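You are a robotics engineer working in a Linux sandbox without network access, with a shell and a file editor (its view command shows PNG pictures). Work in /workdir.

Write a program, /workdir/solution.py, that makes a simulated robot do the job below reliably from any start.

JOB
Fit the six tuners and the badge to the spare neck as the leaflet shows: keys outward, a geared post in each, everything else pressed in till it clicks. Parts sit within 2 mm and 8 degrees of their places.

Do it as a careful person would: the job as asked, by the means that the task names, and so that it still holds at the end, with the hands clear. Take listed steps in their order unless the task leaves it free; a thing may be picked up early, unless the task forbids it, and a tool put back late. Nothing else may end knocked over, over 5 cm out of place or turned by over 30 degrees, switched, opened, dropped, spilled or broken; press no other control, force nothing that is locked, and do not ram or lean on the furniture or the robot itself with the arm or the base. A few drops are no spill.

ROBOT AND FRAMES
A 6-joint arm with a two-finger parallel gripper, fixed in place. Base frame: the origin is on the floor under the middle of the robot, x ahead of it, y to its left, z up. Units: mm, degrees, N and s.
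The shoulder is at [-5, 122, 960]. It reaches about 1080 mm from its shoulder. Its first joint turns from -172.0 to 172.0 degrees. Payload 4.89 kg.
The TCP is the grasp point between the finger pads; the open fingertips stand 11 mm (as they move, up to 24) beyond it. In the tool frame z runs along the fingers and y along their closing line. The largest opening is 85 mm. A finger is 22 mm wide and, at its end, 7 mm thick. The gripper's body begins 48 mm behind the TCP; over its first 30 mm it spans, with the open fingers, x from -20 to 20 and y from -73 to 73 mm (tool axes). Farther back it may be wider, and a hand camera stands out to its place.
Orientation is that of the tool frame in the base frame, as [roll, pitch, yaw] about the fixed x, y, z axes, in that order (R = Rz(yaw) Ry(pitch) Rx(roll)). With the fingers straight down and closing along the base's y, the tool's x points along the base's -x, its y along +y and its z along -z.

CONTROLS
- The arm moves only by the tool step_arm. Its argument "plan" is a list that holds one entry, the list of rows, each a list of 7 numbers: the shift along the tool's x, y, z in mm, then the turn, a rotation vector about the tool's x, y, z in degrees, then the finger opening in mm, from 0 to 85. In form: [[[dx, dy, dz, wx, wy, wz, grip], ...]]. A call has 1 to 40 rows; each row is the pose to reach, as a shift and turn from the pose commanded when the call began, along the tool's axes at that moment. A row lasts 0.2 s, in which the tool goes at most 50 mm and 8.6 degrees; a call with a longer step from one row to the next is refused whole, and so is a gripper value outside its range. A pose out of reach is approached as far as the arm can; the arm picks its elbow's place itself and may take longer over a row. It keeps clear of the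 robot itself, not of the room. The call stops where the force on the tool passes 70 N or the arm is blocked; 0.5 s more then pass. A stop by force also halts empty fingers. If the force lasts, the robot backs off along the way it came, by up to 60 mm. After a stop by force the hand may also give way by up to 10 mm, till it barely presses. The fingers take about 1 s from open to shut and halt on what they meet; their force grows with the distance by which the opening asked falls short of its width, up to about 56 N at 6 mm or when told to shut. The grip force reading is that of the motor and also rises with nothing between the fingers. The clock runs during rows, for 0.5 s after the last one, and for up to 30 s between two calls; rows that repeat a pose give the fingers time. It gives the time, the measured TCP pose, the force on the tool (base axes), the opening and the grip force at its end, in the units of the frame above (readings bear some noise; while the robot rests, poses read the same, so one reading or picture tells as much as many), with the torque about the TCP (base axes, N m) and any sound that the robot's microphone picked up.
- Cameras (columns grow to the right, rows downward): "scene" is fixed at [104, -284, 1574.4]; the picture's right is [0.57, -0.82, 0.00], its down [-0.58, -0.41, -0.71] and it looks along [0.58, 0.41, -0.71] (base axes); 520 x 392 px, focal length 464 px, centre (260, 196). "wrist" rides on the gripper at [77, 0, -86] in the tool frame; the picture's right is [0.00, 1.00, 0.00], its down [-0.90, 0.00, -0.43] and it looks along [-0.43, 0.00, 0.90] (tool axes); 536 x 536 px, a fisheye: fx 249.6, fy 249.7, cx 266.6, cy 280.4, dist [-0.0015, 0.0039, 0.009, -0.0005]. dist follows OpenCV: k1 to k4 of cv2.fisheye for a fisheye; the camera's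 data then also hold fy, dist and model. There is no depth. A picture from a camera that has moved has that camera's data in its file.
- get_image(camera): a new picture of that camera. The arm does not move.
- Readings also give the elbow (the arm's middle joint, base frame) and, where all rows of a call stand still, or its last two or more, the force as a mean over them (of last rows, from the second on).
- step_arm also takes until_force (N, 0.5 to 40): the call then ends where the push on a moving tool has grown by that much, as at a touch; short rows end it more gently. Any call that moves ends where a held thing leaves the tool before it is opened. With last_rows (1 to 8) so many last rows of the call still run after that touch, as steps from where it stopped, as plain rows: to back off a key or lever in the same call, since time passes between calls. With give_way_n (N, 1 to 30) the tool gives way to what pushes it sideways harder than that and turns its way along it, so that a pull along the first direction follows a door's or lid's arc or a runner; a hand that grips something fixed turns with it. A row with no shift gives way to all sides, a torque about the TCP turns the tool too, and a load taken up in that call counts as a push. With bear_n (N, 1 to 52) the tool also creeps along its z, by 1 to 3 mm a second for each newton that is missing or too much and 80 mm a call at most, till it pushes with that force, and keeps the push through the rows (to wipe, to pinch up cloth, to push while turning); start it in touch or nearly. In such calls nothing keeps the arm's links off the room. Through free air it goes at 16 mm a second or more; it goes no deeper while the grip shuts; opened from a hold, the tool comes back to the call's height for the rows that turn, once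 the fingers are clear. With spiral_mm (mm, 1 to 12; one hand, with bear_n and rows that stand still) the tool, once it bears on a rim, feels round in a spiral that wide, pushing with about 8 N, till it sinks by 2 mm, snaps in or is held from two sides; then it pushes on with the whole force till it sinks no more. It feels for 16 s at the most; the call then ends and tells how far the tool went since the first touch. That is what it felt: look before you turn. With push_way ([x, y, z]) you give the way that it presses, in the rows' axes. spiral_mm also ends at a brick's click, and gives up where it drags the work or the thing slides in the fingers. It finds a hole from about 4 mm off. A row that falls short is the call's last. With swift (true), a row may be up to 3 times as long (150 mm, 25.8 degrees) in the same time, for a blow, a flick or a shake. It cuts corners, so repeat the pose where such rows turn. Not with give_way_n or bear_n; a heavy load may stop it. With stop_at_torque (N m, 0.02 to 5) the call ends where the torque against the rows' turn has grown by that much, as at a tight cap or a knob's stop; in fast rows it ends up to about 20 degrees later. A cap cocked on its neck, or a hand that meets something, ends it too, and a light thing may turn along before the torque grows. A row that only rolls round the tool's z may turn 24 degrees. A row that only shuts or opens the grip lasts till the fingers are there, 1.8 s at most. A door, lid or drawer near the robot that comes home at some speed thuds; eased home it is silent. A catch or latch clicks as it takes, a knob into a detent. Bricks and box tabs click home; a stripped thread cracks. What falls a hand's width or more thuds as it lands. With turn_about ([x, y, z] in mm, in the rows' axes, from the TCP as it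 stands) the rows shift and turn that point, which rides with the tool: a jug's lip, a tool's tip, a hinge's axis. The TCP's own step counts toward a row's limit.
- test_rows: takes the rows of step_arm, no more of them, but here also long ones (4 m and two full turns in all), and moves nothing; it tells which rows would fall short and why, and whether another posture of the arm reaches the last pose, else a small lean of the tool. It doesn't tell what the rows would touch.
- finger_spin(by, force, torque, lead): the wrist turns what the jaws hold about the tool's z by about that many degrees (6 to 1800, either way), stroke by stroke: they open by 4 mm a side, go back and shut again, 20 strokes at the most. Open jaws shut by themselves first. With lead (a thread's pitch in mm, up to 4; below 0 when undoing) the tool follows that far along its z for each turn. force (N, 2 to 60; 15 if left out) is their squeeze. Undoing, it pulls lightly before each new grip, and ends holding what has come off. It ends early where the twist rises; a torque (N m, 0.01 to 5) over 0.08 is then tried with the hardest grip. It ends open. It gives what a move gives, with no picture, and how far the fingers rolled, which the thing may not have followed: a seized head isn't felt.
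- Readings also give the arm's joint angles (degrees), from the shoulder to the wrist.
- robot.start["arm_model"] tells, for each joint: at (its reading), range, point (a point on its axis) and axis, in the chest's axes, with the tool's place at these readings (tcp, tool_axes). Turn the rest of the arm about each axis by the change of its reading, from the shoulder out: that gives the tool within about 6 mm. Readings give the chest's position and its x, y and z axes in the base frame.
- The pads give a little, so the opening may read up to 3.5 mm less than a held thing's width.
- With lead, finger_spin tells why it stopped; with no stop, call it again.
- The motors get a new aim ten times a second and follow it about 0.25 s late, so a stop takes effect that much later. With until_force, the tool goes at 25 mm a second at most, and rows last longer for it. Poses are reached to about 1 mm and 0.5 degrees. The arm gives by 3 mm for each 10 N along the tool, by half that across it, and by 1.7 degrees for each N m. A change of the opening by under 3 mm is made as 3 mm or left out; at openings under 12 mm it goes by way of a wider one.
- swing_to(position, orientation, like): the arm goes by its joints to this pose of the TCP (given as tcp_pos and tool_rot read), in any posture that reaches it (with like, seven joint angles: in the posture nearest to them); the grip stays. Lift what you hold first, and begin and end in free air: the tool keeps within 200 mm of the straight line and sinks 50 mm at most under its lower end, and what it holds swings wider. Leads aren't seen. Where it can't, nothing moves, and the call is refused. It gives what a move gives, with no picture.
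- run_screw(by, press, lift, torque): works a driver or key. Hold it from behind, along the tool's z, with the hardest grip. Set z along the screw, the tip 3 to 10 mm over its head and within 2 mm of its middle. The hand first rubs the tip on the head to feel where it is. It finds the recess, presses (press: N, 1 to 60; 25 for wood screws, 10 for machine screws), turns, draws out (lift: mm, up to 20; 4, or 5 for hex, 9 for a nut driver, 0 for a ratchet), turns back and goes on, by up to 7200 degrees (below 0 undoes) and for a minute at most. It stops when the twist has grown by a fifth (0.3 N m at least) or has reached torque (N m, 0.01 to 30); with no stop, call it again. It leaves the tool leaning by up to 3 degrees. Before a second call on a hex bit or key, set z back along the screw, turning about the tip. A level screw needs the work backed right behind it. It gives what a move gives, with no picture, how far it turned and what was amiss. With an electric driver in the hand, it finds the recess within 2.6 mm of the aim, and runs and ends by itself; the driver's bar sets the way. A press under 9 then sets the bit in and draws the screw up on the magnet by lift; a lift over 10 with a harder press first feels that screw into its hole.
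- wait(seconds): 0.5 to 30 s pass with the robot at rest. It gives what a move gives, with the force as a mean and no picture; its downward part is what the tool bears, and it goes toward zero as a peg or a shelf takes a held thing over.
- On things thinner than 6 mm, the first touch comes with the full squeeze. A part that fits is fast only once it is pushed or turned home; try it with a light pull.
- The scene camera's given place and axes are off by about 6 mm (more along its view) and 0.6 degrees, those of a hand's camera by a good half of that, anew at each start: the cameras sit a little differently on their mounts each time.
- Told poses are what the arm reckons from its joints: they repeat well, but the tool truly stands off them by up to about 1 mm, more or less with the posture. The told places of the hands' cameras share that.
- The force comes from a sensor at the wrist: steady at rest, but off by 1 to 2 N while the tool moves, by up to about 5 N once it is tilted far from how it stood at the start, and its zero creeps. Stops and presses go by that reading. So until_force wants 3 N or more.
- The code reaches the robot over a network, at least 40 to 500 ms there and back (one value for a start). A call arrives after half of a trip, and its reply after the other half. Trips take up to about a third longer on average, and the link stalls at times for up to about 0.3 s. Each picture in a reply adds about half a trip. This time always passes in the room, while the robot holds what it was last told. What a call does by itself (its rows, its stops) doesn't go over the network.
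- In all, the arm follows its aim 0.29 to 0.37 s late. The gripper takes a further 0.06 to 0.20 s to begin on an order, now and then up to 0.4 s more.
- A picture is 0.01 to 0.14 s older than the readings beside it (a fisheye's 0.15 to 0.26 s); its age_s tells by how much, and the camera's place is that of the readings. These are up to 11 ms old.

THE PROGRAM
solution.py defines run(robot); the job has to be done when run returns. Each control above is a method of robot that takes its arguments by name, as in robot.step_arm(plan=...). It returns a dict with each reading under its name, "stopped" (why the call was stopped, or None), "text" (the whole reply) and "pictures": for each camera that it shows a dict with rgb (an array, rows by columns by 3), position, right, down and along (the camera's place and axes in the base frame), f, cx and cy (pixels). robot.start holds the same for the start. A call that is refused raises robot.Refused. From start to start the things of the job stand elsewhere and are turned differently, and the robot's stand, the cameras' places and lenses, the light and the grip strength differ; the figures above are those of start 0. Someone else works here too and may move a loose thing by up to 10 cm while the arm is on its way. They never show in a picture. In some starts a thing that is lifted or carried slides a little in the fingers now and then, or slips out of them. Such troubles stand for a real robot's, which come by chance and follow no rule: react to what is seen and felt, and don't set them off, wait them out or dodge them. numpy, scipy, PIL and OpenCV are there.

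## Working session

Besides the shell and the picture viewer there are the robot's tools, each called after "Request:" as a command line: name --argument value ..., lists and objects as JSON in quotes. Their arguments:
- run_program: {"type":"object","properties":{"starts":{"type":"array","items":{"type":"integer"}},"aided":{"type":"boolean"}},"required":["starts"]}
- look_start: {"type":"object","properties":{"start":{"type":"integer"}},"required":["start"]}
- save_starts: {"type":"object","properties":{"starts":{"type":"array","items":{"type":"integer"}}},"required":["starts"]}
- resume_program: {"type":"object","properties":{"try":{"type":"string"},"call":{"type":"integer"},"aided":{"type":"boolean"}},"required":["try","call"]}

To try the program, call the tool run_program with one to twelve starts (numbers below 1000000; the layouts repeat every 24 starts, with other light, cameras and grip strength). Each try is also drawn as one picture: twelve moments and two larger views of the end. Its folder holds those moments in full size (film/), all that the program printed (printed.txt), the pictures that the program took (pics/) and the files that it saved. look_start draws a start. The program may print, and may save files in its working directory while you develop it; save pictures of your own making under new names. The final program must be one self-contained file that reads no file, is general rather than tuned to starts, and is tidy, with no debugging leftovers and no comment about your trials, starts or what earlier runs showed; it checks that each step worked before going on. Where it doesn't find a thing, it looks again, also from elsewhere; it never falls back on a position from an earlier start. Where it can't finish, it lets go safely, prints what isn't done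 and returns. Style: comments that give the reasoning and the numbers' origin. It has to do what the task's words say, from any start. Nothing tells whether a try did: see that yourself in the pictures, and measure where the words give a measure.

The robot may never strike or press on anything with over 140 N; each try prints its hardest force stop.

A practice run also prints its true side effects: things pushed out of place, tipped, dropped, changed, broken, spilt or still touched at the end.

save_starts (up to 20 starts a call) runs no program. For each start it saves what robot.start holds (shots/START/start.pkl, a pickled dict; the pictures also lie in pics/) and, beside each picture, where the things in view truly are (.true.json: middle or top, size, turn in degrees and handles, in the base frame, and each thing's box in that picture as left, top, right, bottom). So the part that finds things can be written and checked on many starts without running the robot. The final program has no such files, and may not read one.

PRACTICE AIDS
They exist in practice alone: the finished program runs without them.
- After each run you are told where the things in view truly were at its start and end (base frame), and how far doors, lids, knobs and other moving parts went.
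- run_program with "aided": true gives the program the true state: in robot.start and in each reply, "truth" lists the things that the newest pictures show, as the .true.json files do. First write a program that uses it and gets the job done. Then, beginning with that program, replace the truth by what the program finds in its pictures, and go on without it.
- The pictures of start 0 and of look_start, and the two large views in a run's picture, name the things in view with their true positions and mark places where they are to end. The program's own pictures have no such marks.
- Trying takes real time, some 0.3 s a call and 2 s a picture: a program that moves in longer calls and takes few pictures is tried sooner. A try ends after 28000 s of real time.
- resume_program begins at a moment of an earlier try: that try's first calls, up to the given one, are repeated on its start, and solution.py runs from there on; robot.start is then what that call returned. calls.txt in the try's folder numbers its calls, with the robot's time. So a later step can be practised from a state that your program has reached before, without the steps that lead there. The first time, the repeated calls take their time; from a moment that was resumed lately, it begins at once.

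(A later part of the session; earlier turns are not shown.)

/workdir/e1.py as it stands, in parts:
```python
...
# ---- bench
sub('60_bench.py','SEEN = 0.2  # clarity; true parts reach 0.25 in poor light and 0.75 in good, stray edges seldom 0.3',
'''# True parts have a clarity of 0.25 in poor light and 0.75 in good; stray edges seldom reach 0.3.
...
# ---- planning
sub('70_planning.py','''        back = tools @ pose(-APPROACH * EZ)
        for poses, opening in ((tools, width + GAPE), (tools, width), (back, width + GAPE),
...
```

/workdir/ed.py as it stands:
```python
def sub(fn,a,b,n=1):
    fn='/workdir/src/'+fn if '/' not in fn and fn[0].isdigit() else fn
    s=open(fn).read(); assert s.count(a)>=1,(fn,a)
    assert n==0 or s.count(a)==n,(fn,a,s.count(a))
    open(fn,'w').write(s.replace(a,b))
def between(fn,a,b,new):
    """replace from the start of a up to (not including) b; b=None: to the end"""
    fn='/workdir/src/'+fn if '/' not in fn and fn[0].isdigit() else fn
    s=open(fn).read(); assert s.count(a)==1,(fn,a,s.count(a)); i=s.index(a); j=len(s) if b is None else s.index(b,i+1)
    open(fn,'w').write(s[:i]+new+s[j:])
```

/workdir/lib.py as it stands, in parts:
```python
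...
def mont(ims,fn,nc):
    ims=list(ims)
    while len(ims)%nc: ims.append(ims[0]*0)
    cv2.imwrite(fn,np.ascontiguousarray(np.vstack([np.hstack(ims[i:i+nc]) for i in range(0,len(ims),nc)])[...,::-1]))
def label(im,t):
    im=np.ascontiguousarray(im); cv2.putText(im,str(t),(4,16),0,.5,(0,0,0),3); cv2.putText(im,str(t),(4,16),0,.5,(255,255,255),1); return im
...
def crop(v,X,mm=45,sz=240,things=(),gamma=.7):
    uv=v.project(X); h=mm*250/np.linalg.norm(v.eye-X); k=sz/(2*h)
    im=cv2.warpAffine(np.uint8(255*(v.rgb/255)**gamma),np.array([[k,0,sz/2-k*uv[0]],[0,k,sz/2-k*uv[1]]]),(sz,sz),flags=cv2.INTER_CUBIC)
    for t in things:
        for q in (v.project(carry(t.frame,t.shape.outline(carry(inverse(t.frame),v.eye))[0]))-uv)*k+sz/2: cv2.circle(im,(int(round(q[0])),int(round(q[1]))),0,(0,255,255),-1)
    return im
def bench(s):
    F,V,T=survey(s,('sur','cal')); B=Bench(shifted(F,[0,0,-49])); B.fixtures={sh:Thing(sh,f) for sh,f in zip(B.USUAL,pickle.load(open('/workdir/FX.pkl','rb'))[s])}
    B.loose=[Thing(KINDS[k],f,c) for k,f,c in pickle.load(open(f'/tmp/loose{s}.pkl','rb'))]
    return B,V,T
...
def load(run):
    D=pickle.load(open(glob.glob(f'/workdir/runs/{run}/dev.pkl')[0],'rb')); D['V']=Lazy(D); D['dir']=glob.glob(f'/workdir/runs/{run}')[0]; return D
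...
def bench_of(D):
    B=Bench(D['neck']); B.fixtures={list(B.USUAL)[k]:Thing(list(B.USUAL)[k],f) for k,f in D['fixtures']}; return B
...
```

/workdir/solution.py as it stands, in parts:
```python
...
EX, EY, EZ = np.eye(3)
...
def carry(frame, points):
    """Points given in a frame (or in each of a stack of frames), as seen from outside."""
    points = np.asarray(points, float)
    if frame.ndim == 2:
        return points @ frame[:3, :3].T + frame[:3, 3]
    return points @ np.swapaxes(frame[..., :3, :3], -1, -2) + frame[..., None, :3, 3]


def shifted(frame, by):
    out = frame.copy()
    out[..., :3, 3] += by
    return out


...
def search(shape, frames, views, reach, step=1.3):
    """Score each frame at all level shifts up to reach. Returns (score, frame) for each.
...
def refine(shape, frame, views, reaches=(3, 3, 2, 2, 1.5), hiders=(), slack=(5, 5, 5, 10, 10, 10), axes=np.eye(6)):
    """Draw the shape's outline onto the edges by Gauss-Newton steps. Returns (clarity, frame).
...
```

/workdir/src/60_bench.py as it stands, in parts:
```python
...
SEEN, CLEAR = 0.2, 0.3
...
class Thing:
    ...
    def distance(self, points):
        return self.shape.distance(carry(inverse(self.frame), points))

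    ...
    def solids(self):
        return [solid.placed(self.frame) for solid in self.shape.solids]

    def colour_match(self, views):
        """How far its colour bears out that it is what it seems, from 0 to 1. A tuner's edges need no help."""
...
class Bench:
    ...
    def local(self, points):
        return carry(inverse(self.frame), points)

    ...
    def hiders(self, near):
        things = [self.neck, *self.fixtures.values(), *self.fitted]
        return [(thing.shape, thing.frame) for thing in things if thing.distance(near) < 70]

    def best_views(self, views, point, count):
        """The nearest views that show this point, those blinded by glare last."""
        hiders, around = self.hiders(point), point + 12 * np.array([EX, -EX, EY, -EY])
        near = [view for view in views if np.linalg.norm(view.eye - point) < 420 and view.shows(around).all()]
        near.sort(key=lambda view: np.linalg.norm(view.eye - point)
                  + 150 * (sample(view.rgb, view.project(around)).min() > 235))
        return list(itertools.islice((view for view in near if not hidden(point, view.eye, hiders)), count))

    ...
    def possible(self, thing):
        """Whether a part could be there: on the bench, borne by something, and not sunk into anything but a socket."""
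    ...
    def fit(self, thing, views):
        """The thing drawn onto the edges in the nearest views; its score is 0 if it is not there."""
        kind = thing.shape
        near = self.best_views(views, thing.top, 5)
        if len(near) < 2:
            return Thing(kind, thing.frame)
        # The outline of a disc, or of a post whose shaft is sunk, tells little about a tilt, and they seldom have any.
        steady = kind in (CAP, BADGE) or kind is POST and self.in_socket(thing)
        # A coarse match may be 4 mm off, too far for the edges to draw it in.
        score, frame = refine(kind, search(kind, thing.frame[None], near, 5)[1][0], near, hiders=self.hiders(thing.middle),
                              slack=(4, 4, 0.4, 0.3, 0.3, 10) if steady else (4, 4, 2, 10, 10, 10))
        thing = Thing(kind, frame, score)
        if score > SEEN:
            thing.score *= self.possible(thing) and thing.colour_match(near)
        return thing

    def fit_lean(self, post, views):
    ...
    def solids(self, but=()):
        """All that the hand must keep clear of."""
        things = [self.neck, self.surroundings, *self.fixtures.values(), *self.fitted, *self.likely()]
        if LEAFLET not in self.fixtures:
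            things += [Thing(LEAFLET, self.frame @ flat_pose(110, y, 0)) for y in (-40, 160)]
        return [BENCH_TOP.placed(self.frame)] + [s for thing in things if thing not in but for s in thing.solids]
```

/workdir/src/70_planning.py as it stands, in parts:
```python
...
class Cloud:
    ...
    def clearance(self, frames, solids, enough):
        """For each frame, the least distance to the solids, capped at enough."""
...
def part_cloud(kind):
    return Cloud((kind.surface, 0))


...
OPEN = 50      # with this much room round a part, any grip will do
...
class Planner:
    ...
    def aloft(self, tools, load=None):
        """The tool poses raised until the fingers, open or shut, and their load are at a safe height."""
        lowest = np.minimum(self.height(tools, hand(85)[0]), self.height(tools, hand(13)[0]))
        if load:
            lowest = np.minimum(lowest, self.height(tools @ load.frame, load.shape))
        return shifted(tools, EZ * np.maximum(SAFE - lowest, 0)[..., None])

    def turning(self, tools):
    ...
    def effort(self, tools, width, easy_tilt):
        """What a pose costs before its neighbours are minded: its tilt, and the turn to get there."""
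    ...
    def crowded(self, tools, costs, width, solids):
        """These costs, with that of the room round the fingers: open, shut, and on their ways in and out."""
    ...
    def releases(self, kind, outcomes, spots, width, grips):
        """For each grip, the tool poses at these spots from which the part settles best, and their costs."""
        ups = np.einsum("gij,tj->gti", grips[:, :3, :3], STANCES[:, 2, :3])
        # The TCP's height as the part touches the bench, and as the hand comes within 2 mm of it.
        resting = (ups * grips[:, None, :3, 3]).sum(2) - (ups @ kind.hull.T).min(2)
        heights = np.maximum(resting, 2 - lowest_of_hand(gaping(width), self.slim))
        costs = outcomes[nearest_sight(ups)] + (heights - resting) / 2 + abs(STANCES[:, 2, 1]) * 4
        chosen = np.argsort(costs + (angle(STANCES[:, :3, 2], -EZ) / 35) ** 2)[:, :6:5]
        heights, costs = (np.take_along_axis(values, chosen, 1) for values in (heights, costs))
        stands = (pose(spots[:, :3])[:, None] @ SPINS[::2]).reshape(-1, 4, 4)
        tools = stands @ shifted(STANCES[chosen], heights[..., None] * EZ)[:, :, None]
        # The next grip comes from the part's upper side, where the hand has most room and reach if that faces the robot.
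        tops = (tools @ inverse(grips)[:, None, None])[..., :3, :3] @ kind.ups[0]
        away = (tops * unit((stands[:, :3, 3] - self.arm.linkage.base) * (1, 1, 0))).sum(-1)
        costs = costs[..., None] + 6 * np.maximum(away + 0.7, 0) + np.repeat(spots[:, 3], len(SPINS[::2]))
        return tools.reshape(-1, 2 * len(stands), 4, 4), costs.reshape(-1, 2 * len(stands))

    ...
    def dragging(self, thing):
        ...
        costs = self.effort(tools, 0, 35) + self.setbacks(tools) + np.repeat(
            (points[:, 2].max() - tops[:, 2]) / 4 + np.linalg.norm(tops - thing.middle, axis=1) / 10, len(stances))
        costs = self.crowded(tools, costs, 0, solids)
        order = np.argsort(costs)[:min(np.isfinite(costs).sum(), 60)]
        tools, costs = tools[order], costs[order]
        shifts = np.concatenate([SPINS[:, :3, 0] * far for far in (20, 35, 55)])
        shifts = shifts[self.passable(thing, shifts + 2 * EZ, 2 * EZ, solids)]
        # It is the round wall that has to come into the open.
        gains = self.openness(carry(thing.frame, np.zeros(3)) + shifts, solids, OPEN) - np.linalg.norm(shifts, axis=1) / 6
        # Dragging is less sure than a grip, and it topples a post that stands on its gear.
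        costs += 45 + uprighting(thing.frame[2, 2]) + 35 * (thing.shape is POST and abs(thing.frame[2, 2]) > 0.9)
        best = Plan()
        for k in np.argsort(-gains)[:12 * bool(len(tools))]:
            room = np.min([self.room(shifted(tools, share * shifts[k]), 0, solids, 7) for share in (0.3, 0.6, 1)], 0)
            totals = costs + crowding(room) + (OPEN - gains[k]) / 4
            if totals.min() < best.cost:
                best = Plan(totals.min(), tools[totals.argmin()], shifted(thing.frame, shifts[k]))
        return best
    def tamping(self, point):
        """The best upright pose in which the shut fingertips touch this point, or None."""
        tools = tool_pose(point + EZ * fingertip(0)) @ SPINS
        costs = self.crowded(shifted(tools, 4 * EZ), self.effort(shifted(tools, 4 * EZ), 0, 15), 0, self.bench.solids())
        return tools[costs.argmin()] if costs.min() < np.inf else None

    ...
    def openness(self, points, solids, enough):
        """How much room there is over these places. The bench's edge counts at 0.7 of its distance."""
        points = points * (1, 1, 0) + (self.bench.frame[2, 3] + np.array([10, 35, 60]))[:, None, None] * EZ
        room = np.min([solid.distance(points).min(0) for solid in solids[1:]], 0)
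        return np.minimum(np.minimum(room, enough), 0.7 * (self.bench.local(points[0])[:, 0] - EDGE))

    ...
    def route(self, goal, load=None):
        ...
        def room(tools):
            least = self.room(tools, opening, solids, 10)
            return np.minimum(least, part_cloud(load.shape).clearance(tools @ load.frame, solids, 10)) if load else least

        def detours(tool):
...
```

View /workdir/v/a.png

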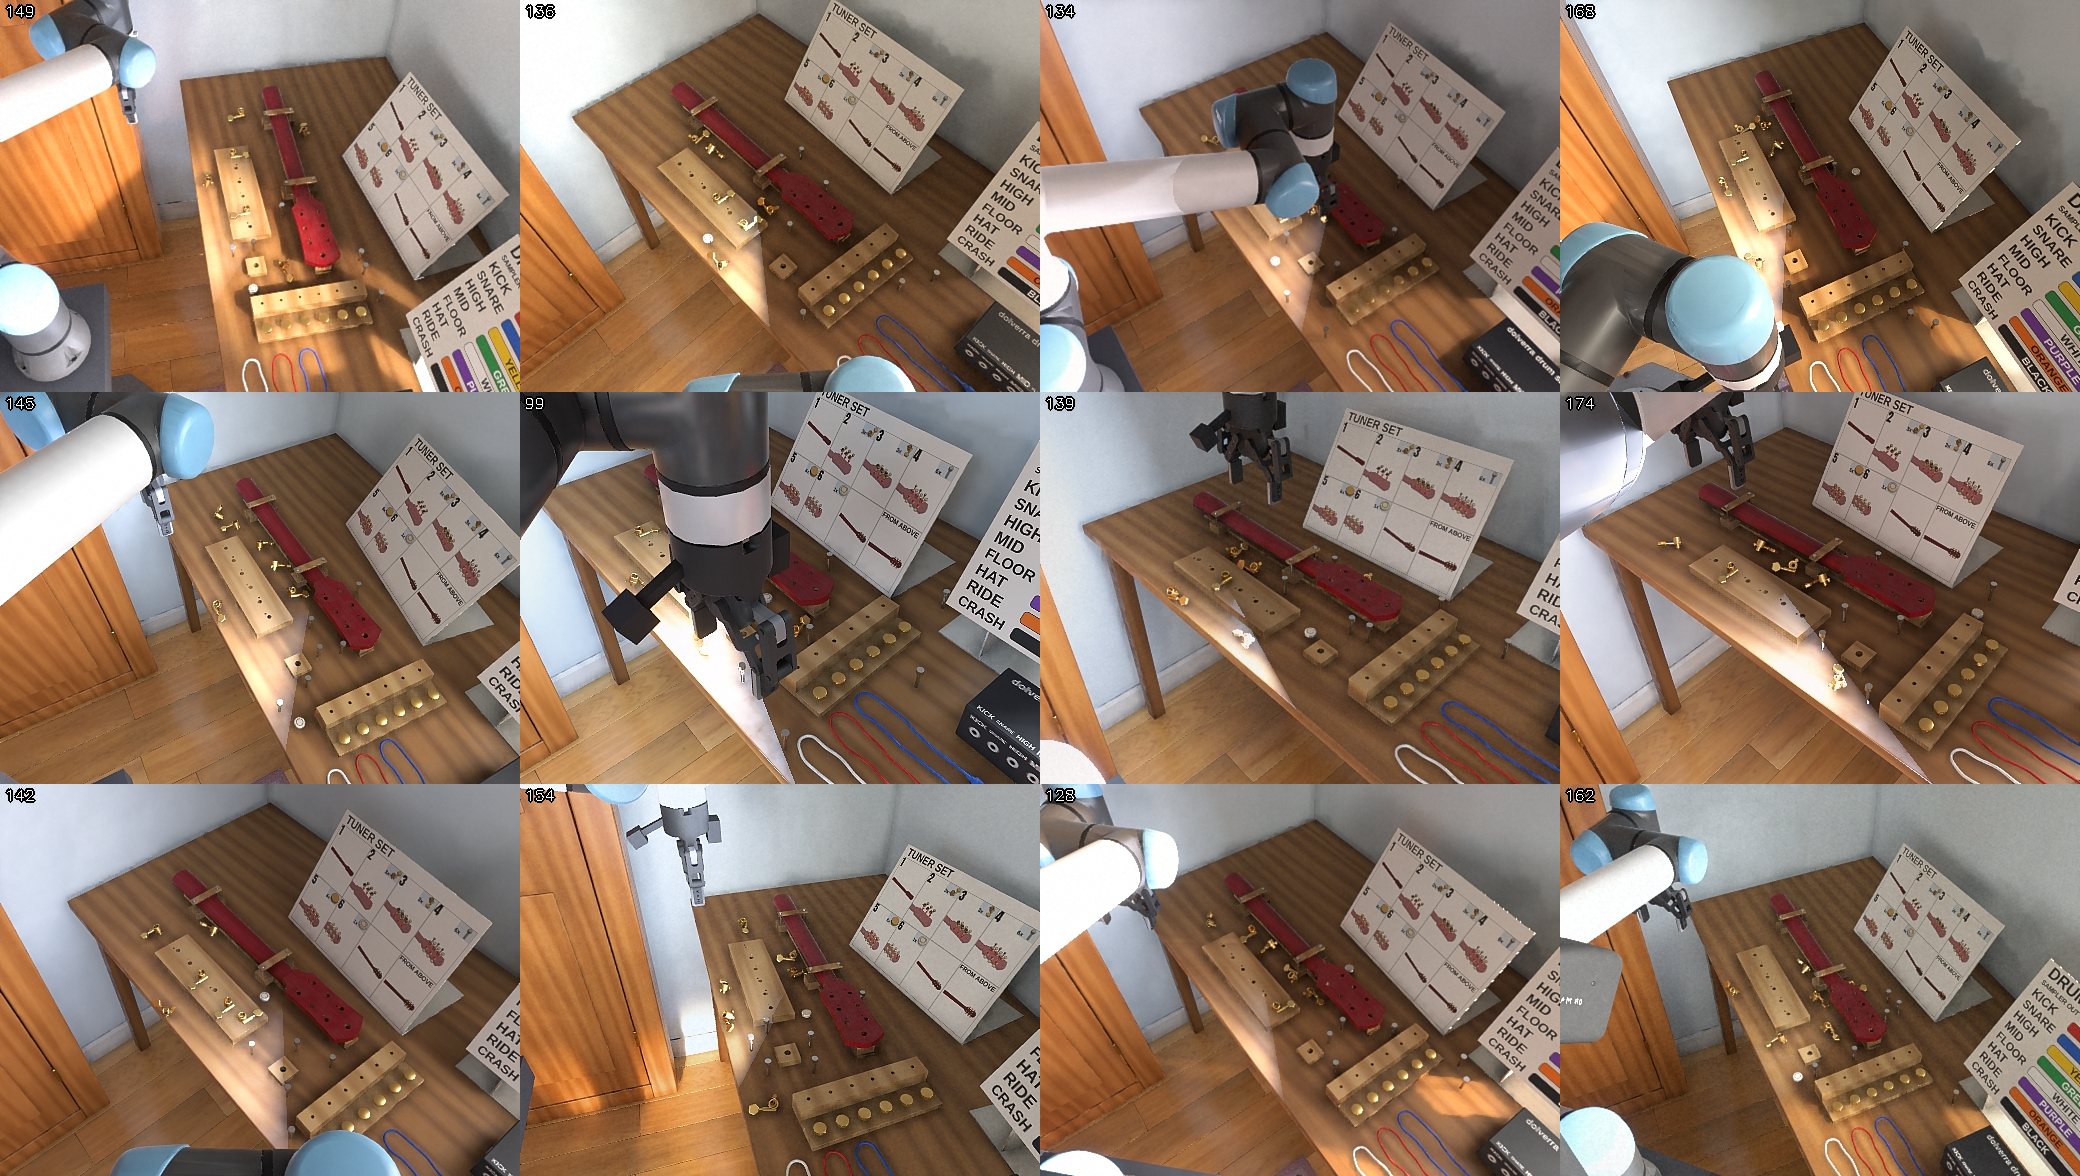

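```bash
cd /workdir; export OMP_NUM_THREADS=1 OPENBLAS_NUM_THREADS=1
cat > e14.py <<'E'
from ed import *
sub('60_bench.py','''        score, frame = refine(kind, search(kind, thing.frame[None], near, 5)[1][0], near, hiders=self.hiders(thing.middle),
                              slack=(4, 4, 0.4, 0.3, 0.3, 10) if steady else (4, 4, 2, 10, 10, 10))
        thing = Thing(kind, frame, score)
        if score > SEEN:
            thing.score *= self.possible(thing) and thing.colour_match(near)
        return thing
''','''        frame = search(kind, thing.frame[None], near, 5)[1][0]
        score, frame = refine(kind, frame, near, hiders=self.hiders(thing.middle),
                              slack=(4, 4, 0.4, 0.3, 0.3, 10) if steady else (4, 4, 2, 10, 10, 10))
        thing = Thing(kind, frame, score)
        if score > SEEN:
            thing.score *= self.possible(thing) and thing.colour_match(near)
            # A fitted tuner lends some of its edges to any that is drawn on top of it.
            if kind.keyed and any(other.distance(thing.middle) < 12 for other in self.fitted):
                thing.score *= 0.8
        return thing
''')
sub('60_bench.py','.min() > 235))','.min() > 225))')
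sub('70_planning.py','''        # The next grip comes from the part's upper side, where the hand has most room and reach if that faces the robot.
''','''        # The next grip comes from the part's upper side; the hand has most room and reach if that faces the robot.
''')
sub('70_planning.py','''        gains = self.openness(carry(thing.frame, np.zeros(3)) + shifts, solids, OPEN) - np.linalg.norm(shifts, axis=1) / 6
''','''        gains = self.openness(thing.frame[:3, 3] + shifts, solids, OPEN) - np.linalg.norm(shifts, axis=1) / 6
''')
sub('70_planning.py','''        costs = self.crowded(shifted(tools, 4 * EZ), self.effort(shifted(tools, 4 * EZ), 0, 15), 0, self.bench.solids())
''','''        above = shifted(tools, 4 * EZ)
        costs = self.crowded(above, self.effort(above, 0, 15), 0, self.bench.solids())
''')
sub('70_planning.py','''            return np.minimum(least, part_cloud(load.shape).clearance(tools @ load.frame, solids, 10)) if load else least
''','''            if load:
                least = np.minimum(least, part_cloud(load.shape).clearance(tools @ load.frame, solids, 10))
            return least
''')
E
python e14.py; awk 'length>120{print FILENAME": "FNR": "length}' src/*.py; cat src/*.py dev.py > solution.py; python -c "import solution" && rm -f dev.log; python -m pyflakes solution.py 2>&1 | head; rm -rf /tmp/src_029; cp -r src /tmp/src_029; cp -r src /workdir/src_029
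```

```text
python3.13: No module named pyflakes
```

Request:
run_program --starts '[174,136,134,99,149,139]' --aided true

```text
start 174: the program ran to its end; ended at 2296 s after 789 calls; force stops 0; side effects: none; picture: runs/029_start174/film.png
truly, at the start (base frame, mm): geared post middle [705.0, 171.0, 762.0], turned -39.0 degrees; geared post middle [663.0, 266.0, 762.0], turned -92.0 degrees; geared post middle [829.0, 311.0, 762.0], turned 176.0 degrees; geared post middle [585.0, 254.0, 762.0], turned -68.0 degrees; geared post middle [546.0, 122.0, 762.0], turned 172.0 degrees; geared post middle [898.0, 86.0, 762.0], turned 42.0 degrees; treble tuner middle [587.0, 706.0, 752.0], turned 68.0 degrees; treble tuner middle [703.0, 373.0, 752.0], turned 84.0 degrees; treble tuner middle [547.0, 190.0, 750.0], turned -38.0 degrees; bass tuner middle [593.0, 522.0, 762.0], turned -90.0 degrees; bass tuner middle [715.0, 531.0, 752.0], turned -12.0 degrees; bass tuner middle [702.0, 460.0, 752.0], turned -159.0 degrees; tuner cap middle [558.0, 20.0, 763.0], turned -90.0 degrees; tuner cap middle [601.0, 20.0, 763.0], turned -90.0 degrees; tuner cap middle [644.0, 20.0, 763.0], turned -90.0 degrees; tuner cap middle [687.0, 20.0, 763.0], turned -90.0 degrees
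truly, at the end (base frame, mm): treble tuner middle [804.0, 291.0, 792.0], turned -90.0 degrees; treble tuner middle [804.0, 202.0, 792.0], turned -91.0 degrees; treble tuner middle [804.0, 247.0, 792.0], turned -88.0 degrees; bass tuner middle [726.0, 291.0, 792.0], turned -91.0 degrees; bass tuner middle [726.0, 247.0, 792.0], turned -91.0 degrees; bass tuner middle [726.0, 202.0, 792.0], turned -89.0 degrees; tuner cap middle [743.0, 294.0, 803.0], turned -120.0 degrees; tuner cap middle [787.0, 294.0, 803.0], turned -105.0 degrees; tuner cap middle [743.0, 206.0, 803.0], turned -121.0 degrees; tuner cap middle [743.0, 250.0, 803.0], turned -120.0 degrees; tuner cap middle [787.0, 250.0, 803.0], turned -45.0 degrees; tuner cap middle [787.0, 206.0, 803.0], turned -44.0 degrees; pearl badge middle [765.0, 167.0, 789.0], turned 72.0 degrees; badge holder middle [610.0, 190.0, 747.0], turned -90.0 degrees; tuner holder middle [610.0, 450.0, 750.0], turned -90.0 degrees; gear holder middle [665.0, 44.0, 760.0], turned -90.0 degrees
Setback: the bass tuner is not in its seat.
Setback: there is no bass tuner where one was expected.
Setback: the bass tuner is not in its seat.
Setback: the bass tuner is not in the fingers as it should be.
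Setback: there is no bass tuner where one was expected.
All parts are fitted.

start 136: the program ran to its end; ended at 1385 s after 518 calls; force stops 0; side effects: none; picture: runs/029_start136/film.png
truly, at the start (base frame, mm): geared post middle [861.0, -67.0, 762.0], turned -88.0 degrees; geared post middle [931.0, -105.0, 762.0], turned 157.0 degrees; geared post middle [660.0, 27.0, 762.0], turned 8.0 degrees; geared post middle [928.0, 221.0, 762.0], turned 57.0 degrees; geared post middle [784.0, 197.0, 762.0], turned 101.0 degrees; geared post middle [958.0, 337.0, 762.0], turned 18.0 degrees; treble tuner middle [809.0, 574.0, 752.0], turned -77.0 degrees; treble tuner middle [727.0, 372.0, 762.0], turned -90.0 degrees; treble tuner middle [727.0, 272.0, 762.0], turned -90.0 degrees; bass tuner middle [804.0, 498.0, 752.0], turned -13.0 degrees; bass tuner middle [795.0, 284.0, 752.0], turned 162.0 degrees; bass tuner middle [616.0, 253.0, 752.0], turned 164.0 degrees; tuner cap middle [706.0, -2.0, 763.0], turned -95.0 degrees; tuner cap middle [749.0, -6.0, 763.0], turned -95.0 degrees; tuner cap middle [792.0, -9.0, 763.0], turned -95.0 degrees; tuner cap middle [835.0, -13.0, 763.0], turned -95.0 degrees
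truly, at the end (base frame, mm): treble tuner middle [904.0, 152.0, 792.0], turned -92.0 degrees; treble tuner middle [904.0, 196.0, 792.0], turned -91.0 degrees; treble tuner middle [904.0, 241.0, 792.0], turned -90.0 degrees; bass tuner middle [826.0, 197.0, 792.0], turned -91.0 degrees; bass tuner middle [826.0, 152.0, 792.0], turned -88.0 degrees; bass tuner middle [826.0, 241.0, 792.0], turned -90.0 degrees; tuner cap middle [887.0, 200.0, 803.0], turned -93.0 degrees; tuner cap middle [887.0, 156.0, 803.0], turned -112.0 degrees; tuner cap middle [887.0, 244.0, 803.0], turned -92.0 degrees; tuner cap middle [843.0, 244.0, 803.0], turned -122.0 degrees; tuner cap middle [843.0, 200.0, 803.0], turned -140.0 degrees; tuner cap middle [843.0, 156.0, 803.0], turned -147.0 degrees; pearl badge middle [865.0, 117.0, 789.0], turned -29.0 degrees; badge holder middle [710.0, 140.0, 747.0], turned -90.0 degrees; tuner holder middle [710.0, 400.0, 750.0], turned -90.0 degrees; gear holder middle [815.0, 14.0, 760.0], turned -95.0 degrees
All parts are fitted.

start 134: the program ran to its end; ended at 1377 s after 517 calls; force stops 0; side effects: none; picture: runs/029_start134/film.png
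truly, at the start (base frame, mm): geared post middle [598.0, 124.0, 762.0], turned -173.0 degrees; geared post middle [818.0, -12.0, 762.0], turned -110.0 degrees; geared post middle [648.0, -11.0, 762.0], turned 100.0 degrees; geared post middle [512.0, -9.0, 762.0], turned 33.0 degrees; geared post middle [936.0, 106.0, 762.0], turned -148.0 degrees; geared post middle [533.0, -126.0, 762.0], turned 54.0 degrees; treble tuner middle [710.0, 433.0, 752.0], turned -80.0 degrees; treble tuner middle [530.0, 490.0, 750.0], turned 2.0 degrees; treble tuner middle [632.0, 180.0, 762.0], turned -90.0 degrees; bass tuner middle [612.0, 535.0, 752.0], turned -157.0 degrees; bass tuner middle [598.0, 330.0, 762.0], turned -90.0 degrees; bass tuner middle [704.0, 146.0, 750.0], turned 1.0 degrees; tuner cap middle [616.0, -115.0, 763.0], turned -90.0 degrees; tuner cap middle [659.0, -115.0, 763.0], turned -90.0 degrees; tuner cap middle [702.0, -116.0, 763.0], turned -90.0 degrees; tuner cap middle [745.0, -116.0, 763.0], turned -90.0 degrees
truly, at the end (base frame, mm): treble tuner middle [804.0, 52.0, 792.0], turned -90.0 degrees; treble tuner middle [804.0, 141.0, 792.0], turned -90.0 degrees; treble tuner middle [804.0, 96.0, 792.0], turned -91.0 degrees; bass tuner middle [726.0, 96.0, 792.0], turned -89.0 degrees; bass tuner middle [726.0, 141.0, 792.0], turned -90.0 degrees; bass tuner middle [726.0, 52.0, 792.0], turned -89.0 degrees; tuner cap middle [743.0, 144.0, 803.0], turned -120.0 degrees; tuner cap middle [743.0, 100.0, 803.0], turned -135.0 degrees; tuner cap middle [743.0, 56.0, 803.0], turned -136.0 degrees; tuner cap middle [787.0, 144.0, 803.0], turned -106.0 degrees; tuner cap middle [787.0, 100.0, 803.0], turned -105.0 degrees; tuner cap middle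 [787.0, 56.0, 803.0], turned -106.0 degrees; pearl badge middle [765.0, 17.0, 789.0], turned -116.0 degrees; badge holder middle [610.0, 40.0, 747.0], turned -90.0 degrees; tuner holder middle [615.0, 309.0, 750.0], turned -90.0 degrees; gear holder middle [723.0, -91.0, 760.0], turned -90.0 degrees
All parts are fitted.

start 99: the program ran to its end; ended at 1822 s after 640 calls; force stops 0; side effects: none; picture: runs/029_start99/film.png
truly, at the start (base frame, mm): geared post middle [576.0, -129.0, 762.0], turned 172.0 degrees; geared post middle [745.0, 6.0, 762.0], turned -168.0 degrees; geared post middle [911.0, 131.0, 762.0], turned -141.0 degrees; geared post middle [817.0, -179.0, 762.0], turned 87.0 degrees; geared post middle [1002.0, -91.0, 762.0], turned 109.0 degrees; geared post middle [602.0, 13.0, 762.0], turned -176.0 degrees; treble tuner middle [677.0, 472.0, 762.0], turned -90.0 degrees; treble tuner middle [752.0, 47.0, 752.0], turned -59.0 degrees; treble tuner middle [677.0, 222.0, 762.0], turned -90.0 degrees; bass tuner middle [582.0, 334.0, 750.0], turned 7.0 degrees; bass tuner middle [759.0, 406.0, 752.0], turned 28.0 degrees; bass tuner middle [590.0, 126.0, 750.0], turned -31.0 degrees; tuner cap middle [673.0, -98.0, 763.0], turned -88.0 degrees; tuner cap middle [716.0, -97.0, 763.0], turned -88.0 degrees; tuner cap middle [759.0, -95.0, 763.0], turned -88.0 degrees; tuner cap middle [802.0, -93.0, 763.0], turned -88.0 degrees
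truly, at the end (base frame, mm): treble tuner middle [854.0, 191.0, 792.0], turned -90.0 degrees; treble tuner middle [854.0, 103.0, 792.0], turned -90.0 degrees; treble tuner middle [854.0, 146.0, 792.0], turned -91.0 degrees; bass tuner middle [776.0, 102.0, 792.0], turned -88.0 degrees; bass tuner middle [776.0, 147.0, 792.0], turned -91.0 degrees; bass tuner middle [776.0, 191.0, 792.0], turned -91.0 degrees; tuner cap middle [837.0, 194.0, 803.0], turned -89.0 degrees; tuner cap middle [837.0, 106.0, 803.0], turned -118.0 degrees; tuner cap middle [793.0, 150.0, 803.0], turned -104.0 degrees; tuner cap middle [837.0, 150.0, 803.0], turned -119.0 degrees; tuner cap middle [793.0, 106.0, 803.0], turned -118.0 degrees; tuner cap middle [793.0, 194.0, 803.0], turned -105.0 degrees; pearl badge middle [815.0, 67.0, 789.0], turned -122.0 degrees; badge holder middle [660.0, 90.0, 747.0], turned -90.0 degrees; tuner holder middle [660.0, 350.0, 750.0], turned -90.0 degrees; gear holder middle [779.0, -70.0, 760.0], turned -88.0 degrees
Setback: the part does not go in.
Setback: the badge is not in the fingers as it should be.
All parts are fitted.

start 149: the program ran to its end; ended at 1419 s after 504 calls; force stops 0; side effects: none; picture: runs/029_start149/film.png
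truly, at the start (base frame, mm): geared post middle [760.0, 116.0, 762.0], turned 110.0 degrees; geared post middle [513.0, 190.0, 762.0], turned 80.0 degrees; geared post middle [461.0, 183.0, 762.0], turned 177.0 degrees; geared post middle [771.0, 1.0, 762.0], turned -77.0 degrees; geared post middle [604.0, 286.0, 762.0], turned 34.0 degrees; geared post middle [758.0, 76.0, 762.0], turned -178.0 degrees; treble tuner middle [528.0, 497.0, 762.0], turned -89.0 degrees; treble tuner middle [583.0, 113.0, 752.0], turned -146.0 degrees; treble tuner middle [428.0, 435.0, 750.0], turned 11.0 degrees; bass tuner middle [737.0, 575.0, 750.0], turned 154.0 degrees; bass tuner middle [547.0, 672.0, 750.0], turned -85.0 degrees; bass tuner middle [497.0, 296.0, 762.0], turned -89.0 degrees; tuner cap middle [503.0, -27.0, 763.0], turned -90.0 degrees; tuner cap middle [546.0, -27.0, 763.0], turned -90.0 degrees; tuner cap middle [589.0, -27.0, 763.0], turned -90.0 degrees; tuner cap middle [632.0, -27.0, 763.0], turned -90.0 degrees
truly, at the end (base frame, mm): treble tuner middle [704.0, 153.0, 792.0], turned -90.0 degrees; treble tuner middle [704.0, 196.0, 792.0], turned -91.0 degrees; treble tuner middle [704.0, 240.0, 792.0], turned -91.0 degrees; bass tuner middle [626.0, 152.0, 792.0], turned -88.0 degrees; bass tuner middle [626.0, 197.0, 792.0], turned -90.0 degrees; bass tuner middle [626.0, 241.0, 792.0], turned -90.0 degrees; tuner cap middle [643.0, 156.0, 803.0], turned -106.0 degrees; tuner cap middle [687.0, 244.0, 803.0], turned -105.0 degrees; tuner cap middle [643.0, 200.0, 803.0], turned -120.0 degrees; tuner cap middle [643.0, 244.0, 803.0], turned -120.0 degrees; tuner cap middle [687.0, 156.0, 803.0], turned -105.0 degrees; tuner cap middle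 [687.0, 200.0, 803.0], turned -90.0 degrees; pearl badge middle [665.0, 117.0, 789.0], turned 115.0 degrees; badge holder middle [510.0, 140.0, 747.0], turned -90.0 degrees; tuner holder middle [513.0, 375.0, 750.0], turned -89.0 degrees; gear holder middle [610.0, -2.0, 760.0], turned -90.0 degrees
All parts are fitted.

start 139: the program ran to its end; ended at 1391 s after 514 calls; force stops 0; side effects: none; picture: runs/029_start139/film.png
truly, at the start (base frame, mm): geared post middle [651.0, 105.0, 762.0], turned 64.0 degrees; geared post middle [800.0, -92.0, 762.0], turned 96.0 degrees; geared post middle [762.0, 300.0, 762.0], turned -15.0 degrees; geared post middle [634.0, 319.0, 762.0], turned -164.0 degrees; geared post middle [813.0, 59.0, 762.0], turned 16.0 degrees; geared post middle [643.0, 141.0, 762.0], turned 139.0 degrees; treble tuner middle [657.0, 512.0, 752.0], turned -67.0 degrees; treble tuner middle [462.0, 455.0, 752.0], turned -154.0 degrees; treble tuner middle [478.0, 270.0, 750.0], turned 7.0 degrees; bass tuner middle [636.0, 441.0, 752.0], turned -179.0 degrees; bass tuner middle [543.0, 422.0, 762.0], turned -90.0 degrees; bass tuner middle [781.0, 243.0, 752.0], turned -168.0 degrees; tuner cap middle [553.0, -27.0, 763.0], turned -90.0 degrees; tuner cap middle [596.0, -27.0, 763.0], turned -90.0 degrees; tuner cap middle [639.0, -27.0, 763.0], turned -90.0 degrees; tuner cap middle [682.0, -27.0, 763.0], turned -90.0 degrees
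truly, at the end (base frame, mm): treble tuner middle [754.0, 153.0, 792.0], turned -90.0 degrees; treble tuner middle [754.0, 240.0, 792.0], turned -91.0 degrees; treble tuner middle [754.0, 196.0, 792.0], turned -91.0 degrees; bass tuner middle [676.0, 196.0, 792.0], turned -89.0 degrees; bass tuner middle [676.0, 240.0, 792.0], turned -89.0 degrees; bass tuner middle [676.0, 152.0, 792.0], turned -88.0 degrees; tuner cap middle [737.0, 156.0, 803.0], turned -105.0 degrees; tuner cap middle [737.0, 200.0, 803.0], turned -106.0 degrees; tuner cap middle [737.0, 244.0, 803.0], turned -105.0 degrees; tuner cap middle [693.0, 200.0, 803.0], turned -120.0 degrees; tuner cap middle [693.0, 244.0, 803.0], turned -105.0 degrees; tuner cap middle [693.0, 156.0, 803.0], turned -135.0 degrees; pearl badge middle [715.0, 117.0, 789.0], turned 165.0 degrees; badge holder middle [560.0, 140.0, 747.0], turned -90.0 degrees; tuner holder middle [560.0, 400.0, 750.0], turned -90.0 degrees; gear holder middle [660.0, -3.0, 760.0], turned -90.0 degrees
All parts are fitted.
```

```bash
cd /workdir; grep -n -E '!|lost|search_for|pop|thud' runs/029_start174/dev.log | cut -c1-200 | head -40; echo; grep -n -E '!|lost|search_for|pop|thud' runs/029_start99/dev.log | cut -c1-200 | head -40; cat lv.py
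```

```text
36: 644     send#137 t353.2 {} @[21.4  3.5 78.9] off [0. 0. 0.] tilt 16 F [-0.23, -0.85, -0.37] w 26.4 ['heard: pop'] 
76:1170   !bring Setback('the bass tuner is not in its seat')
77:1170   >search_for <bass tuner [-37.9  -4.1  50. ] tilt 0 key -176 s0.51>
81:1343   !inspect Setback('there is no bass tuner where one was expected')
95:1551   !bring Setback('the bass tuner is not in its seat')
96:1551   >search_for <bass tuner [-42.8   1.1  49.7] tilt 0 key 180 s0.48>
104:1753   !bring Setback('the bass tuner is not in the fingers as it should be')
106:1756   >search_for <bass tuner [-64.6  53.   11.5] tilt 171 key 29 s0.52>
117:2011   !inspect Setback('there is no bass tuner where one was expected')

192:2360   !bring Setback('the part does not go in')
197:2407   !bring Setback('the badge is not in the fingers as it should be')
199:2411   >search_for <badge [-145.   439.9    7.9] tilt 14 key -99 s0.61>
import sys,re
r=sys.argv[1]; a=int(sys.argv[2]); b=int(sys.argv[3]); pat=sys.argv[4] if len(sys.argv)>4 else None
L=open(f'runs/{r}/dev.log').read().splitlines()
for i,l in enumerate(L):
    if a<=i<b and (pat is None or re.search(pat,l)):
        l=re.sub(r' +',' ',l).replace("the force on the tool changed by as much as w","touch").replace("it sank and bears again, or is held from two","sank").replace("'until_force'","uf").replace("'bear_n'","bear").replace("'spiral_mm'","sp").replace(' tuner','').replace('[ ','[').replace(' ]',']').replace(' []','').replace("Setback(","(")
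        print(i,l.strip().split(' ',1)[-1][:250])
```

```bash
cd /workdir; python lv.py 029_start174 58 135; echo; python lv.py 029_start99 180 215
```

```text
58 lastlook pic63 s0.60 moved [0.5 0.4 0.] [0. 0. -2.5]
59 regard pic64 moved [0.1 0. -0.2] [-0. -1.1 0.1] lean 11 truth-est [1.1 0.9 0.6] tilt 3 vs 1
60 send#212 t567.4 {uf: 5} @[-21.6 -43.4 85.5] off [0.2 0.2 2.3] tilt 11 F [-1.4, -0.7, 1.4] w 17.6 touch
61 send#213 t569.1 {bear: 30} @[-21.9 -43.4 80.1] off [-0.3 0. -5.4] tilt 11 F [-6.61, -1.74, 18.4] w 17.6 ['heard: snap']
62 <let_go <bass [-38.8 -47.1 48.3] tilt 0 key -180 s0.62>
63 >fit_one bass
64 <inspect <bass [-170.9 272.7 22.] tilt 2 key -180 s0.51>
65 take <plan 6.2 w18 tilt 2> -> <bass [-38.9 -3.3 51.5] tilt 0 key 180 s0.00>
66 lastlook pic68 s0.52 moved [-0.1 0.1 -0.] [0. -0. -0.3]
67 regard pic69 moved [-0.3 -0.1 -0.2] [0. -0.9 -1.] lean 1 truth-est [1.3 0.5 0.4] tilt 3 vs 1
68 send#234 t645.9 {uf: 5} @[-21.6 8. 89.1] off [0.3 0.1 9.7] tilt 1 F [-0.4, -0.2, 0.7] w 18.0 touch
69 send#235 t663.2 {bear: 10, sp: 3} @[-21.4 10.6 82.8] off [0.2 2.6 -6.3] tilt 0 F [-0.98, 0.58, 7.6] w 17.2
70 send#236 t665.8 {bear: 8} @[-22. 9.2 81.6] off [-0.3 -1.4 -1.2] tilt 0 F [-4.13, 0.91, 7.5] w 17.2
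71 send#237 t667.6 {bear: 30} @[-21.8 8.4 78.] off [0.2 -0.8 -3.6] tilt 1 F [-8.96, -2.95, 23.63] w 17.2
72 <let_go <bass [-37.9 -4.1 50.] tilt 0 key -176 s0.51>
73 seated [70] False
74 seated [71, 72, 73] False
75 !bring ('the bass is not in its seat')
76 >search_for <bass [-37.9 -4.1 50.] tilt 0 key -176 s0.51>
77 seated [74, 75, 76] False
78 <fixtures_stand True
79 found <ba [-48.8 281.7 13.1] tilt 47 key -93 s0.45> <ba [-33.3 -12.8 60.5] tilt 170 key -119 s0.28> {'thorough': True}
80 !inspect ('there is no bass where one was expected')
81 <inspect <bass [-48.7 282.1 11.8] tilt 45 key -93 s0.48>
82 take <plan 20.1 w18 tilt 13> -> <bass [-38.9 -3.3 51.5] tilt 0 key 180 s0.00>
83 lastlook pic90 s0.49 moved [-0. -0.3 0.] [0. -0. 0.7]
84 regard pic91 moved [0.5 0. -0.2] [-0.3 -1.8 0.2] lean 52 truth-est [-0.4 0.1 1.5] tilt 2 vs 2
85 send#294 t854.5 {uf: 5} @[-21.3 15.1 94.9] off [0.1 -0.3 19.3] tilt 52 F [-0.9, 0.1, -0.1] w 18.0 touch
86 send#295 t871.9 {bear: 10, sp: 3} @[-21. 11.5 89.] off [0.3 -3.6 -5.9] tilt 52 F [-1.49, -0.1, 7.37] w 17.6
87 regard pic92 moved [6. -0.3 4.3] [2.4 11.7 -2.3] lean 40 truth-est [-1.1 0.1 -3.3] tilt 7 vs 12
88 send#300 t881.4 {uf: 5} @[-19.8 16.5 84.7] off [0.6 0. 6.2] tilt 40 F [-0.8, -0.7, 0.5] w 17.6 touch
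89 send#301 t898.7 {bear: 10, sp: 5} @[-24.2 20.2 80.5] off [-4.5 3.7 -4.2] tilt 40 F [-1.19, -0.34, 7.61] w 17.2
90 send#302 t900.5 {bear: 30} @[-24. 20.9 76.6] off [0.2 0.7 -3.9] tilt 40 F [-6.58, -3.42, 21.84] w 17.6
91 <let_go <bass [-42.8 1.1 49.7] tilt 0 key 180 s0.48>
92 seated [93] False
93 seated [94, 95, 96] False
94 !bring ('the bass is not in its seat')
95 >search_for <bass [-42.8 1.1 49.7] tilt 0 key 180 s0.48>
96 seated [97, 98, 99] False
97 <fixtures_stand True
98 found <ba [-64.2 53.5 11.2] tilt 170 key 30 s0.51> <ba [-66.4 12.8 9.8] tilt 19 key -23 s0.42> {'thorough': True}
99 <inspect <bass [-64. 53.3 11.5] tilt 171 key 29 s0.52>
100 take <plan 46.1 w10 tilt 54> -> <bass [-112.7 441.8 28.8] tilt 80 key -70 s0.00>
101 lastlook pic110 s0.58 moved [-0.5 -0.2 -0.] [0. 0. -0.3]
102 width 0.0 of 10
103 !bring ('the bass is not in the fingers as it should be')
104 <let_go <bass [-64.6 53. 11.5] tilt 171 key 29 s0.52>
105 >search_for <bass [-64.6 53. 11.5] tilt 171 key 29 s0.52>
106 <fixtures_stand True
107 found <ba [-66. 12.7 9.7] tilt 20 key -21 s0.52> <ba [-66. 26.6 17.] tilt 166 key -57 s0.27> {'thorough': True}
108 <inspect <bass [-66.2 12.6 10.] tilt 20 key -22 s0.52>
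109 take <plan 40.3 w18 tilt 16> -> <bass [-38.9 -3.3 51.5] tilt 0 key 180 s0.00>
110 lastlook pic118 s0.42 moved [-0.3 0.5 -0.] [-0. -0. -0.3]
111 regard pic119 moved [-0.1 0.1 -0.] [-0.1 -0.4 -0.2] lean 29 truth-est [-0.4 0.1 2.] tilt 0 vs 1
112 send#378 t1184.7 {uf: 5} @[-12.2 7. 81.7] off [0.2 0. 1.7] tilt 29 F [-1.1, 0.6, 0.7] w 18.0 touch
113 send#379 t1186.5 {bear: 30} @[-11.9 7.5 77.7] off [0.3 0.5 -4.] tilt 30 F [-2.96, 0.53, 18.76] w 17.6 ['heard: snap']
114 <let_go <bass [-38.4 -3. 49.3] tilt 0 key -180 s0.52>
115 >fit_one bass
116 !inspect ('there is no bass where one was expected')
117 >survey
118 found
119 found <po [-101.3 15.9 23.] tilt 1 key 90 s0.47> <po [-221.1 -128.6 23.4] tilt 3 key 90 s0.46> <po [64.5 61.5 22.7] tilt 1 key 90 s0.46> <po [-60.7 -80.1 22.9] tilt 2 key 90 s0.46> <po [-180.1 3.5 23.7] tilt 1 key 90 s0.39> <po [133. -163.6 22.4] til
120 found <ca [7.1 -231.3 22.4] tilt 0 key 90 s0.59> <ca [-36. -231.4 22.5] tilt 0 key 90 s0.57> <ca [-164.8 -230.7 22.6] tilt 0 key 90 s0.50> <ca [-121.9 -230.8 22.5] tilt 0 key 90 s0.50> <ca [-79. -231. 22.3] tilt 0 key 90 s0.49> <ca [-207.8 -230.8 22.
121 found <ba [74.3 -168.2 6.2] tilt 0 key 90 s0.50> <ba [-200.8 -296.9 5.5] tilt 0 key 90 s0.25>
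122 found <ba [-62. 55.3 11.5] tilt 169 key 62 s0.50> {'thorough': True}
123 <inspect <bass [-61.8 55.6 11.3] tilt 170 key 62 s0.53>
124 take <plan 50.5 w10 tilt 53> -> <bass [-115.7 422.7 18.7] tilt 88 key -91 s0.00>
125 lastlook pic145 s0.46 moved [-0.2 -0.1 0.] [0. -0. -0.4]
126 width 8.8 of 10
127 <let_go <bass [-116.6 422.8 19.3] tilt 88 key -91 s0.53>
128 <inspect <bass [-116.5 421. 15.9] tilt 91 key -96 s0.43>
129 take <plan 36.3 w6 tilt 10> -> <bass [-160.9 452.5 14.5] tilt 48 key -14 s0.00>
130 lastlook pic149 s0.40 moved [0. 1.2 0.] [-0. 0. 0.2]
131 width 6.8 of 6
132 <let_go <bass [-160.7 452.6 14.2] tilt 48 key -14 s0.43>
133 <inspect <bass [-157.6 453.7 12.1] tilt 47 key -12 s0.45>
134 take <plan 14.6 w18 tilt 12> -> <bass [-38.9 40.8 51.5] tilt 0 key 180 s0.00>

180 <let_go <cap [-21.9 44.4 62.3] tilt 1 key 74 s0.62>
181 >fit_one badge
182 <inspect <badge [-136.1 439.7 7.8] tilt 22 key -104 s0.66>
183 take <plan 8.8 w22 tilt 22> -> <badge [-0. -83.1 51.3] tilt 0 key 165 s0.00>
184 lastlook pic147 s0.63 moved [-0.1 0.2 0.] [-0. 0. -1.]
185 regard pic148 moved [0.2 -0. -0.2] [-0. -0.2 0.] lean 0
186 send#563 t1615.0 {uf: 5} @[-0.8 -86.3 80.7] off [0.1 0.2 4.5] tilt 0 F [0.7, -0.2, 0.7] w 21.6 touch
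187 send#564 t1628.8 {bear: 10, sp: 3} @[-0.5 -89.5 78.2] off [0.3 -3.2 -2.5] tilt 2 F [-0.65, -0.53, 7.96] w 21.6 sank
188 regard pic149 moved [0.3 0. 0.] [-0. -0.2 0.] lean 0
189 send#568 t1637.2 {uf: 5} @[-0.4 -85.8 80.9] off [0.4 0.3 4.7] tilt 1 F [0.7, 0.0, -0.1] w 21.6 touch
190 send#569 t1644.1 {bear: 10, sp: 5} @[-2. -89.5 78.1] off [-1.6 -3.7 -2.8] tilt 1 F [-0.82, -0.74, 7.94] w 21.6 sank
191 !bring ('the part does not go in')
192 <let_go <badge [-142.4 439.7 8.4] tilt 14 key -90 s0.66>
193 <inspect <badge [-145. 439.4 7.9] tilt 14 key -99 s0.61>
194 take <plan 8.3 w22 tilt 14> -> <badge [-0. -83.1 51.3] tilt 0 key 165 s0.00>
195 lastlook pic153 s0.66 moved [0. 0.4 0.] [0. 0. 0.]
196 !bring ('the badge is not in the fingers as it should be')
197 <let_go <badge [-145. 439.9 7.9] tilt 14 key -99 s0.61>
198 >search_for <badge [-145. 439.9 7.9] tilt 14 key -99 s0.61>
199 <fixtures_stand True
200 found <ba [-139.7 439. 6.] tilt 0 key 90 s0.67> {'thorough': True}
201 <inspect <badge [-139.7 438.9 5.9] tilt 0 key 90 s0.57>
202 take <plan 7.8 w22 tilt 0> -> <badge [-0. -83.1 51.3] tilt 0 key 60 s0.00>
203 lastlook pic165 s0.53 moved [0.5 0.4 -0.] [0. 0. 0.]
204 regard pic166 moved [-0.3 -0. 0.] [-0. 0. -0.] lean 0
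205 send#627 t1792.4 {uf: 5} @[0.8 -83.1 80.1] off [0.9 0.3 2.9] tilt 0 F [0.1, -0.3, 0.7] w 21.6 touch
206 send#628 t1797.5 {bear: 10, sp: 3} @[-0. -82.7 75.] off [-0.8 0.4 -5.1] tilt 0 F [-1.96, 0.11, 8.18] w 21.6 sank
207 send#629 t1799.3 {bear: 30} @[0.1 -82.8 74.7] off [0.1 -0.1 -0.3] tilt 0 F [-5.18, 0.19, 23.01] w 21.6
208 <let_go <badge [0.2 -82.6 48.8] tilt 0 key 60 s0.57>
209 seated [167] True
210 >tamp <badge [0. -83.1 48.8] tilt 0 key 90 s0.30>
211 send#636 t1812.3 {uf: 5} @[-0. -83.4 80.4] off [-0. -0.3 0.9] tilt 0 F [1.0, -0.5, 1.3] w 0.0 touch
212 send#637 t1815.2 {bear: 52} @[-0.1 -83.8 79.] off [-0.1 -0.4 -1.4] tilt 1 F [-10.21, 0.36, 40.62] w 0.0 ['heard: snap']
213 >go_over
214 >withdraw
```

```bash
cd /workdir; export OMP_NUM_THREADS=1 OPENBLAS_NUM_THREADS=1; python - <<'E'
from lib import *
D=load('029_start174'); X=carry(D['neck'],(-30,0,55))
ims=[label(crop(D['V'][i],X,60,300),i) for i in [69,70,71,72,73,74,85,86,87,92,93,94]]
mont(ims,'v/a.png',6)
B=bench_of(D)
for i in (69,70,74,85,91,92,93):
    print(i,[(t['name'][:6],B.local(np.array(t['centre'])),t.get('tilt')) for t in D['pics'][i][3] if 'bass' in t['name']])
E
```

```text
69 [('bass t', array([-39.4,  -4.5,  90.3]), 3), ('bass t', array([-48.7, 280.5,  11.3]), 47), ('bass t', array([-39.7, -48.5,  51.3]), 0)]
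70 [('bass t', array([-36.4, -10.5,  53.3]), 4), ('bass t', array([-48.7, 280.5,  11.3]), 47), ('bass t', array([-39.7, -48.5,  51.3]), 0)]
74 [('bass t', array([-36.4, -10.5,  53.3]), 4), ('bass t', array([-48.7, 280.5,  11.3]), 47), ('bass t', array([-39.7, -48.5,  51.3]), 0)]
85 [('bass t', array([-36.4, -10.5,  53.3]), 4), ('bass t', array([-48.7, 280.5,  11.3]), 47), ('bass t', array([-39.7, -48.5,  51.3]), 0)]
91 [('bass t', array([-36.4, -10.5,  53.3]), 4), ('bass t', array([-39.4,  -4.5,  90.3]), 2), ('bass t', array([-39.7, -48.5,  51.3]), 0)]
92 [('bass t', array([-53.2,  26.6,  15.3]), 90), ('bass t', array([-39.4,  -7.5,  93.3]), 7), ('bass t', array([-39.7, -48.5,  51.3]), 0)]
93 [('bass t', array([-64.1,  52.6,  10.3]), 170), ('bass t', array([-66.3,  11.6,   9.3]), 21), ('bass t', array([-39.7, -48.5,  51.3]), 0)]
```

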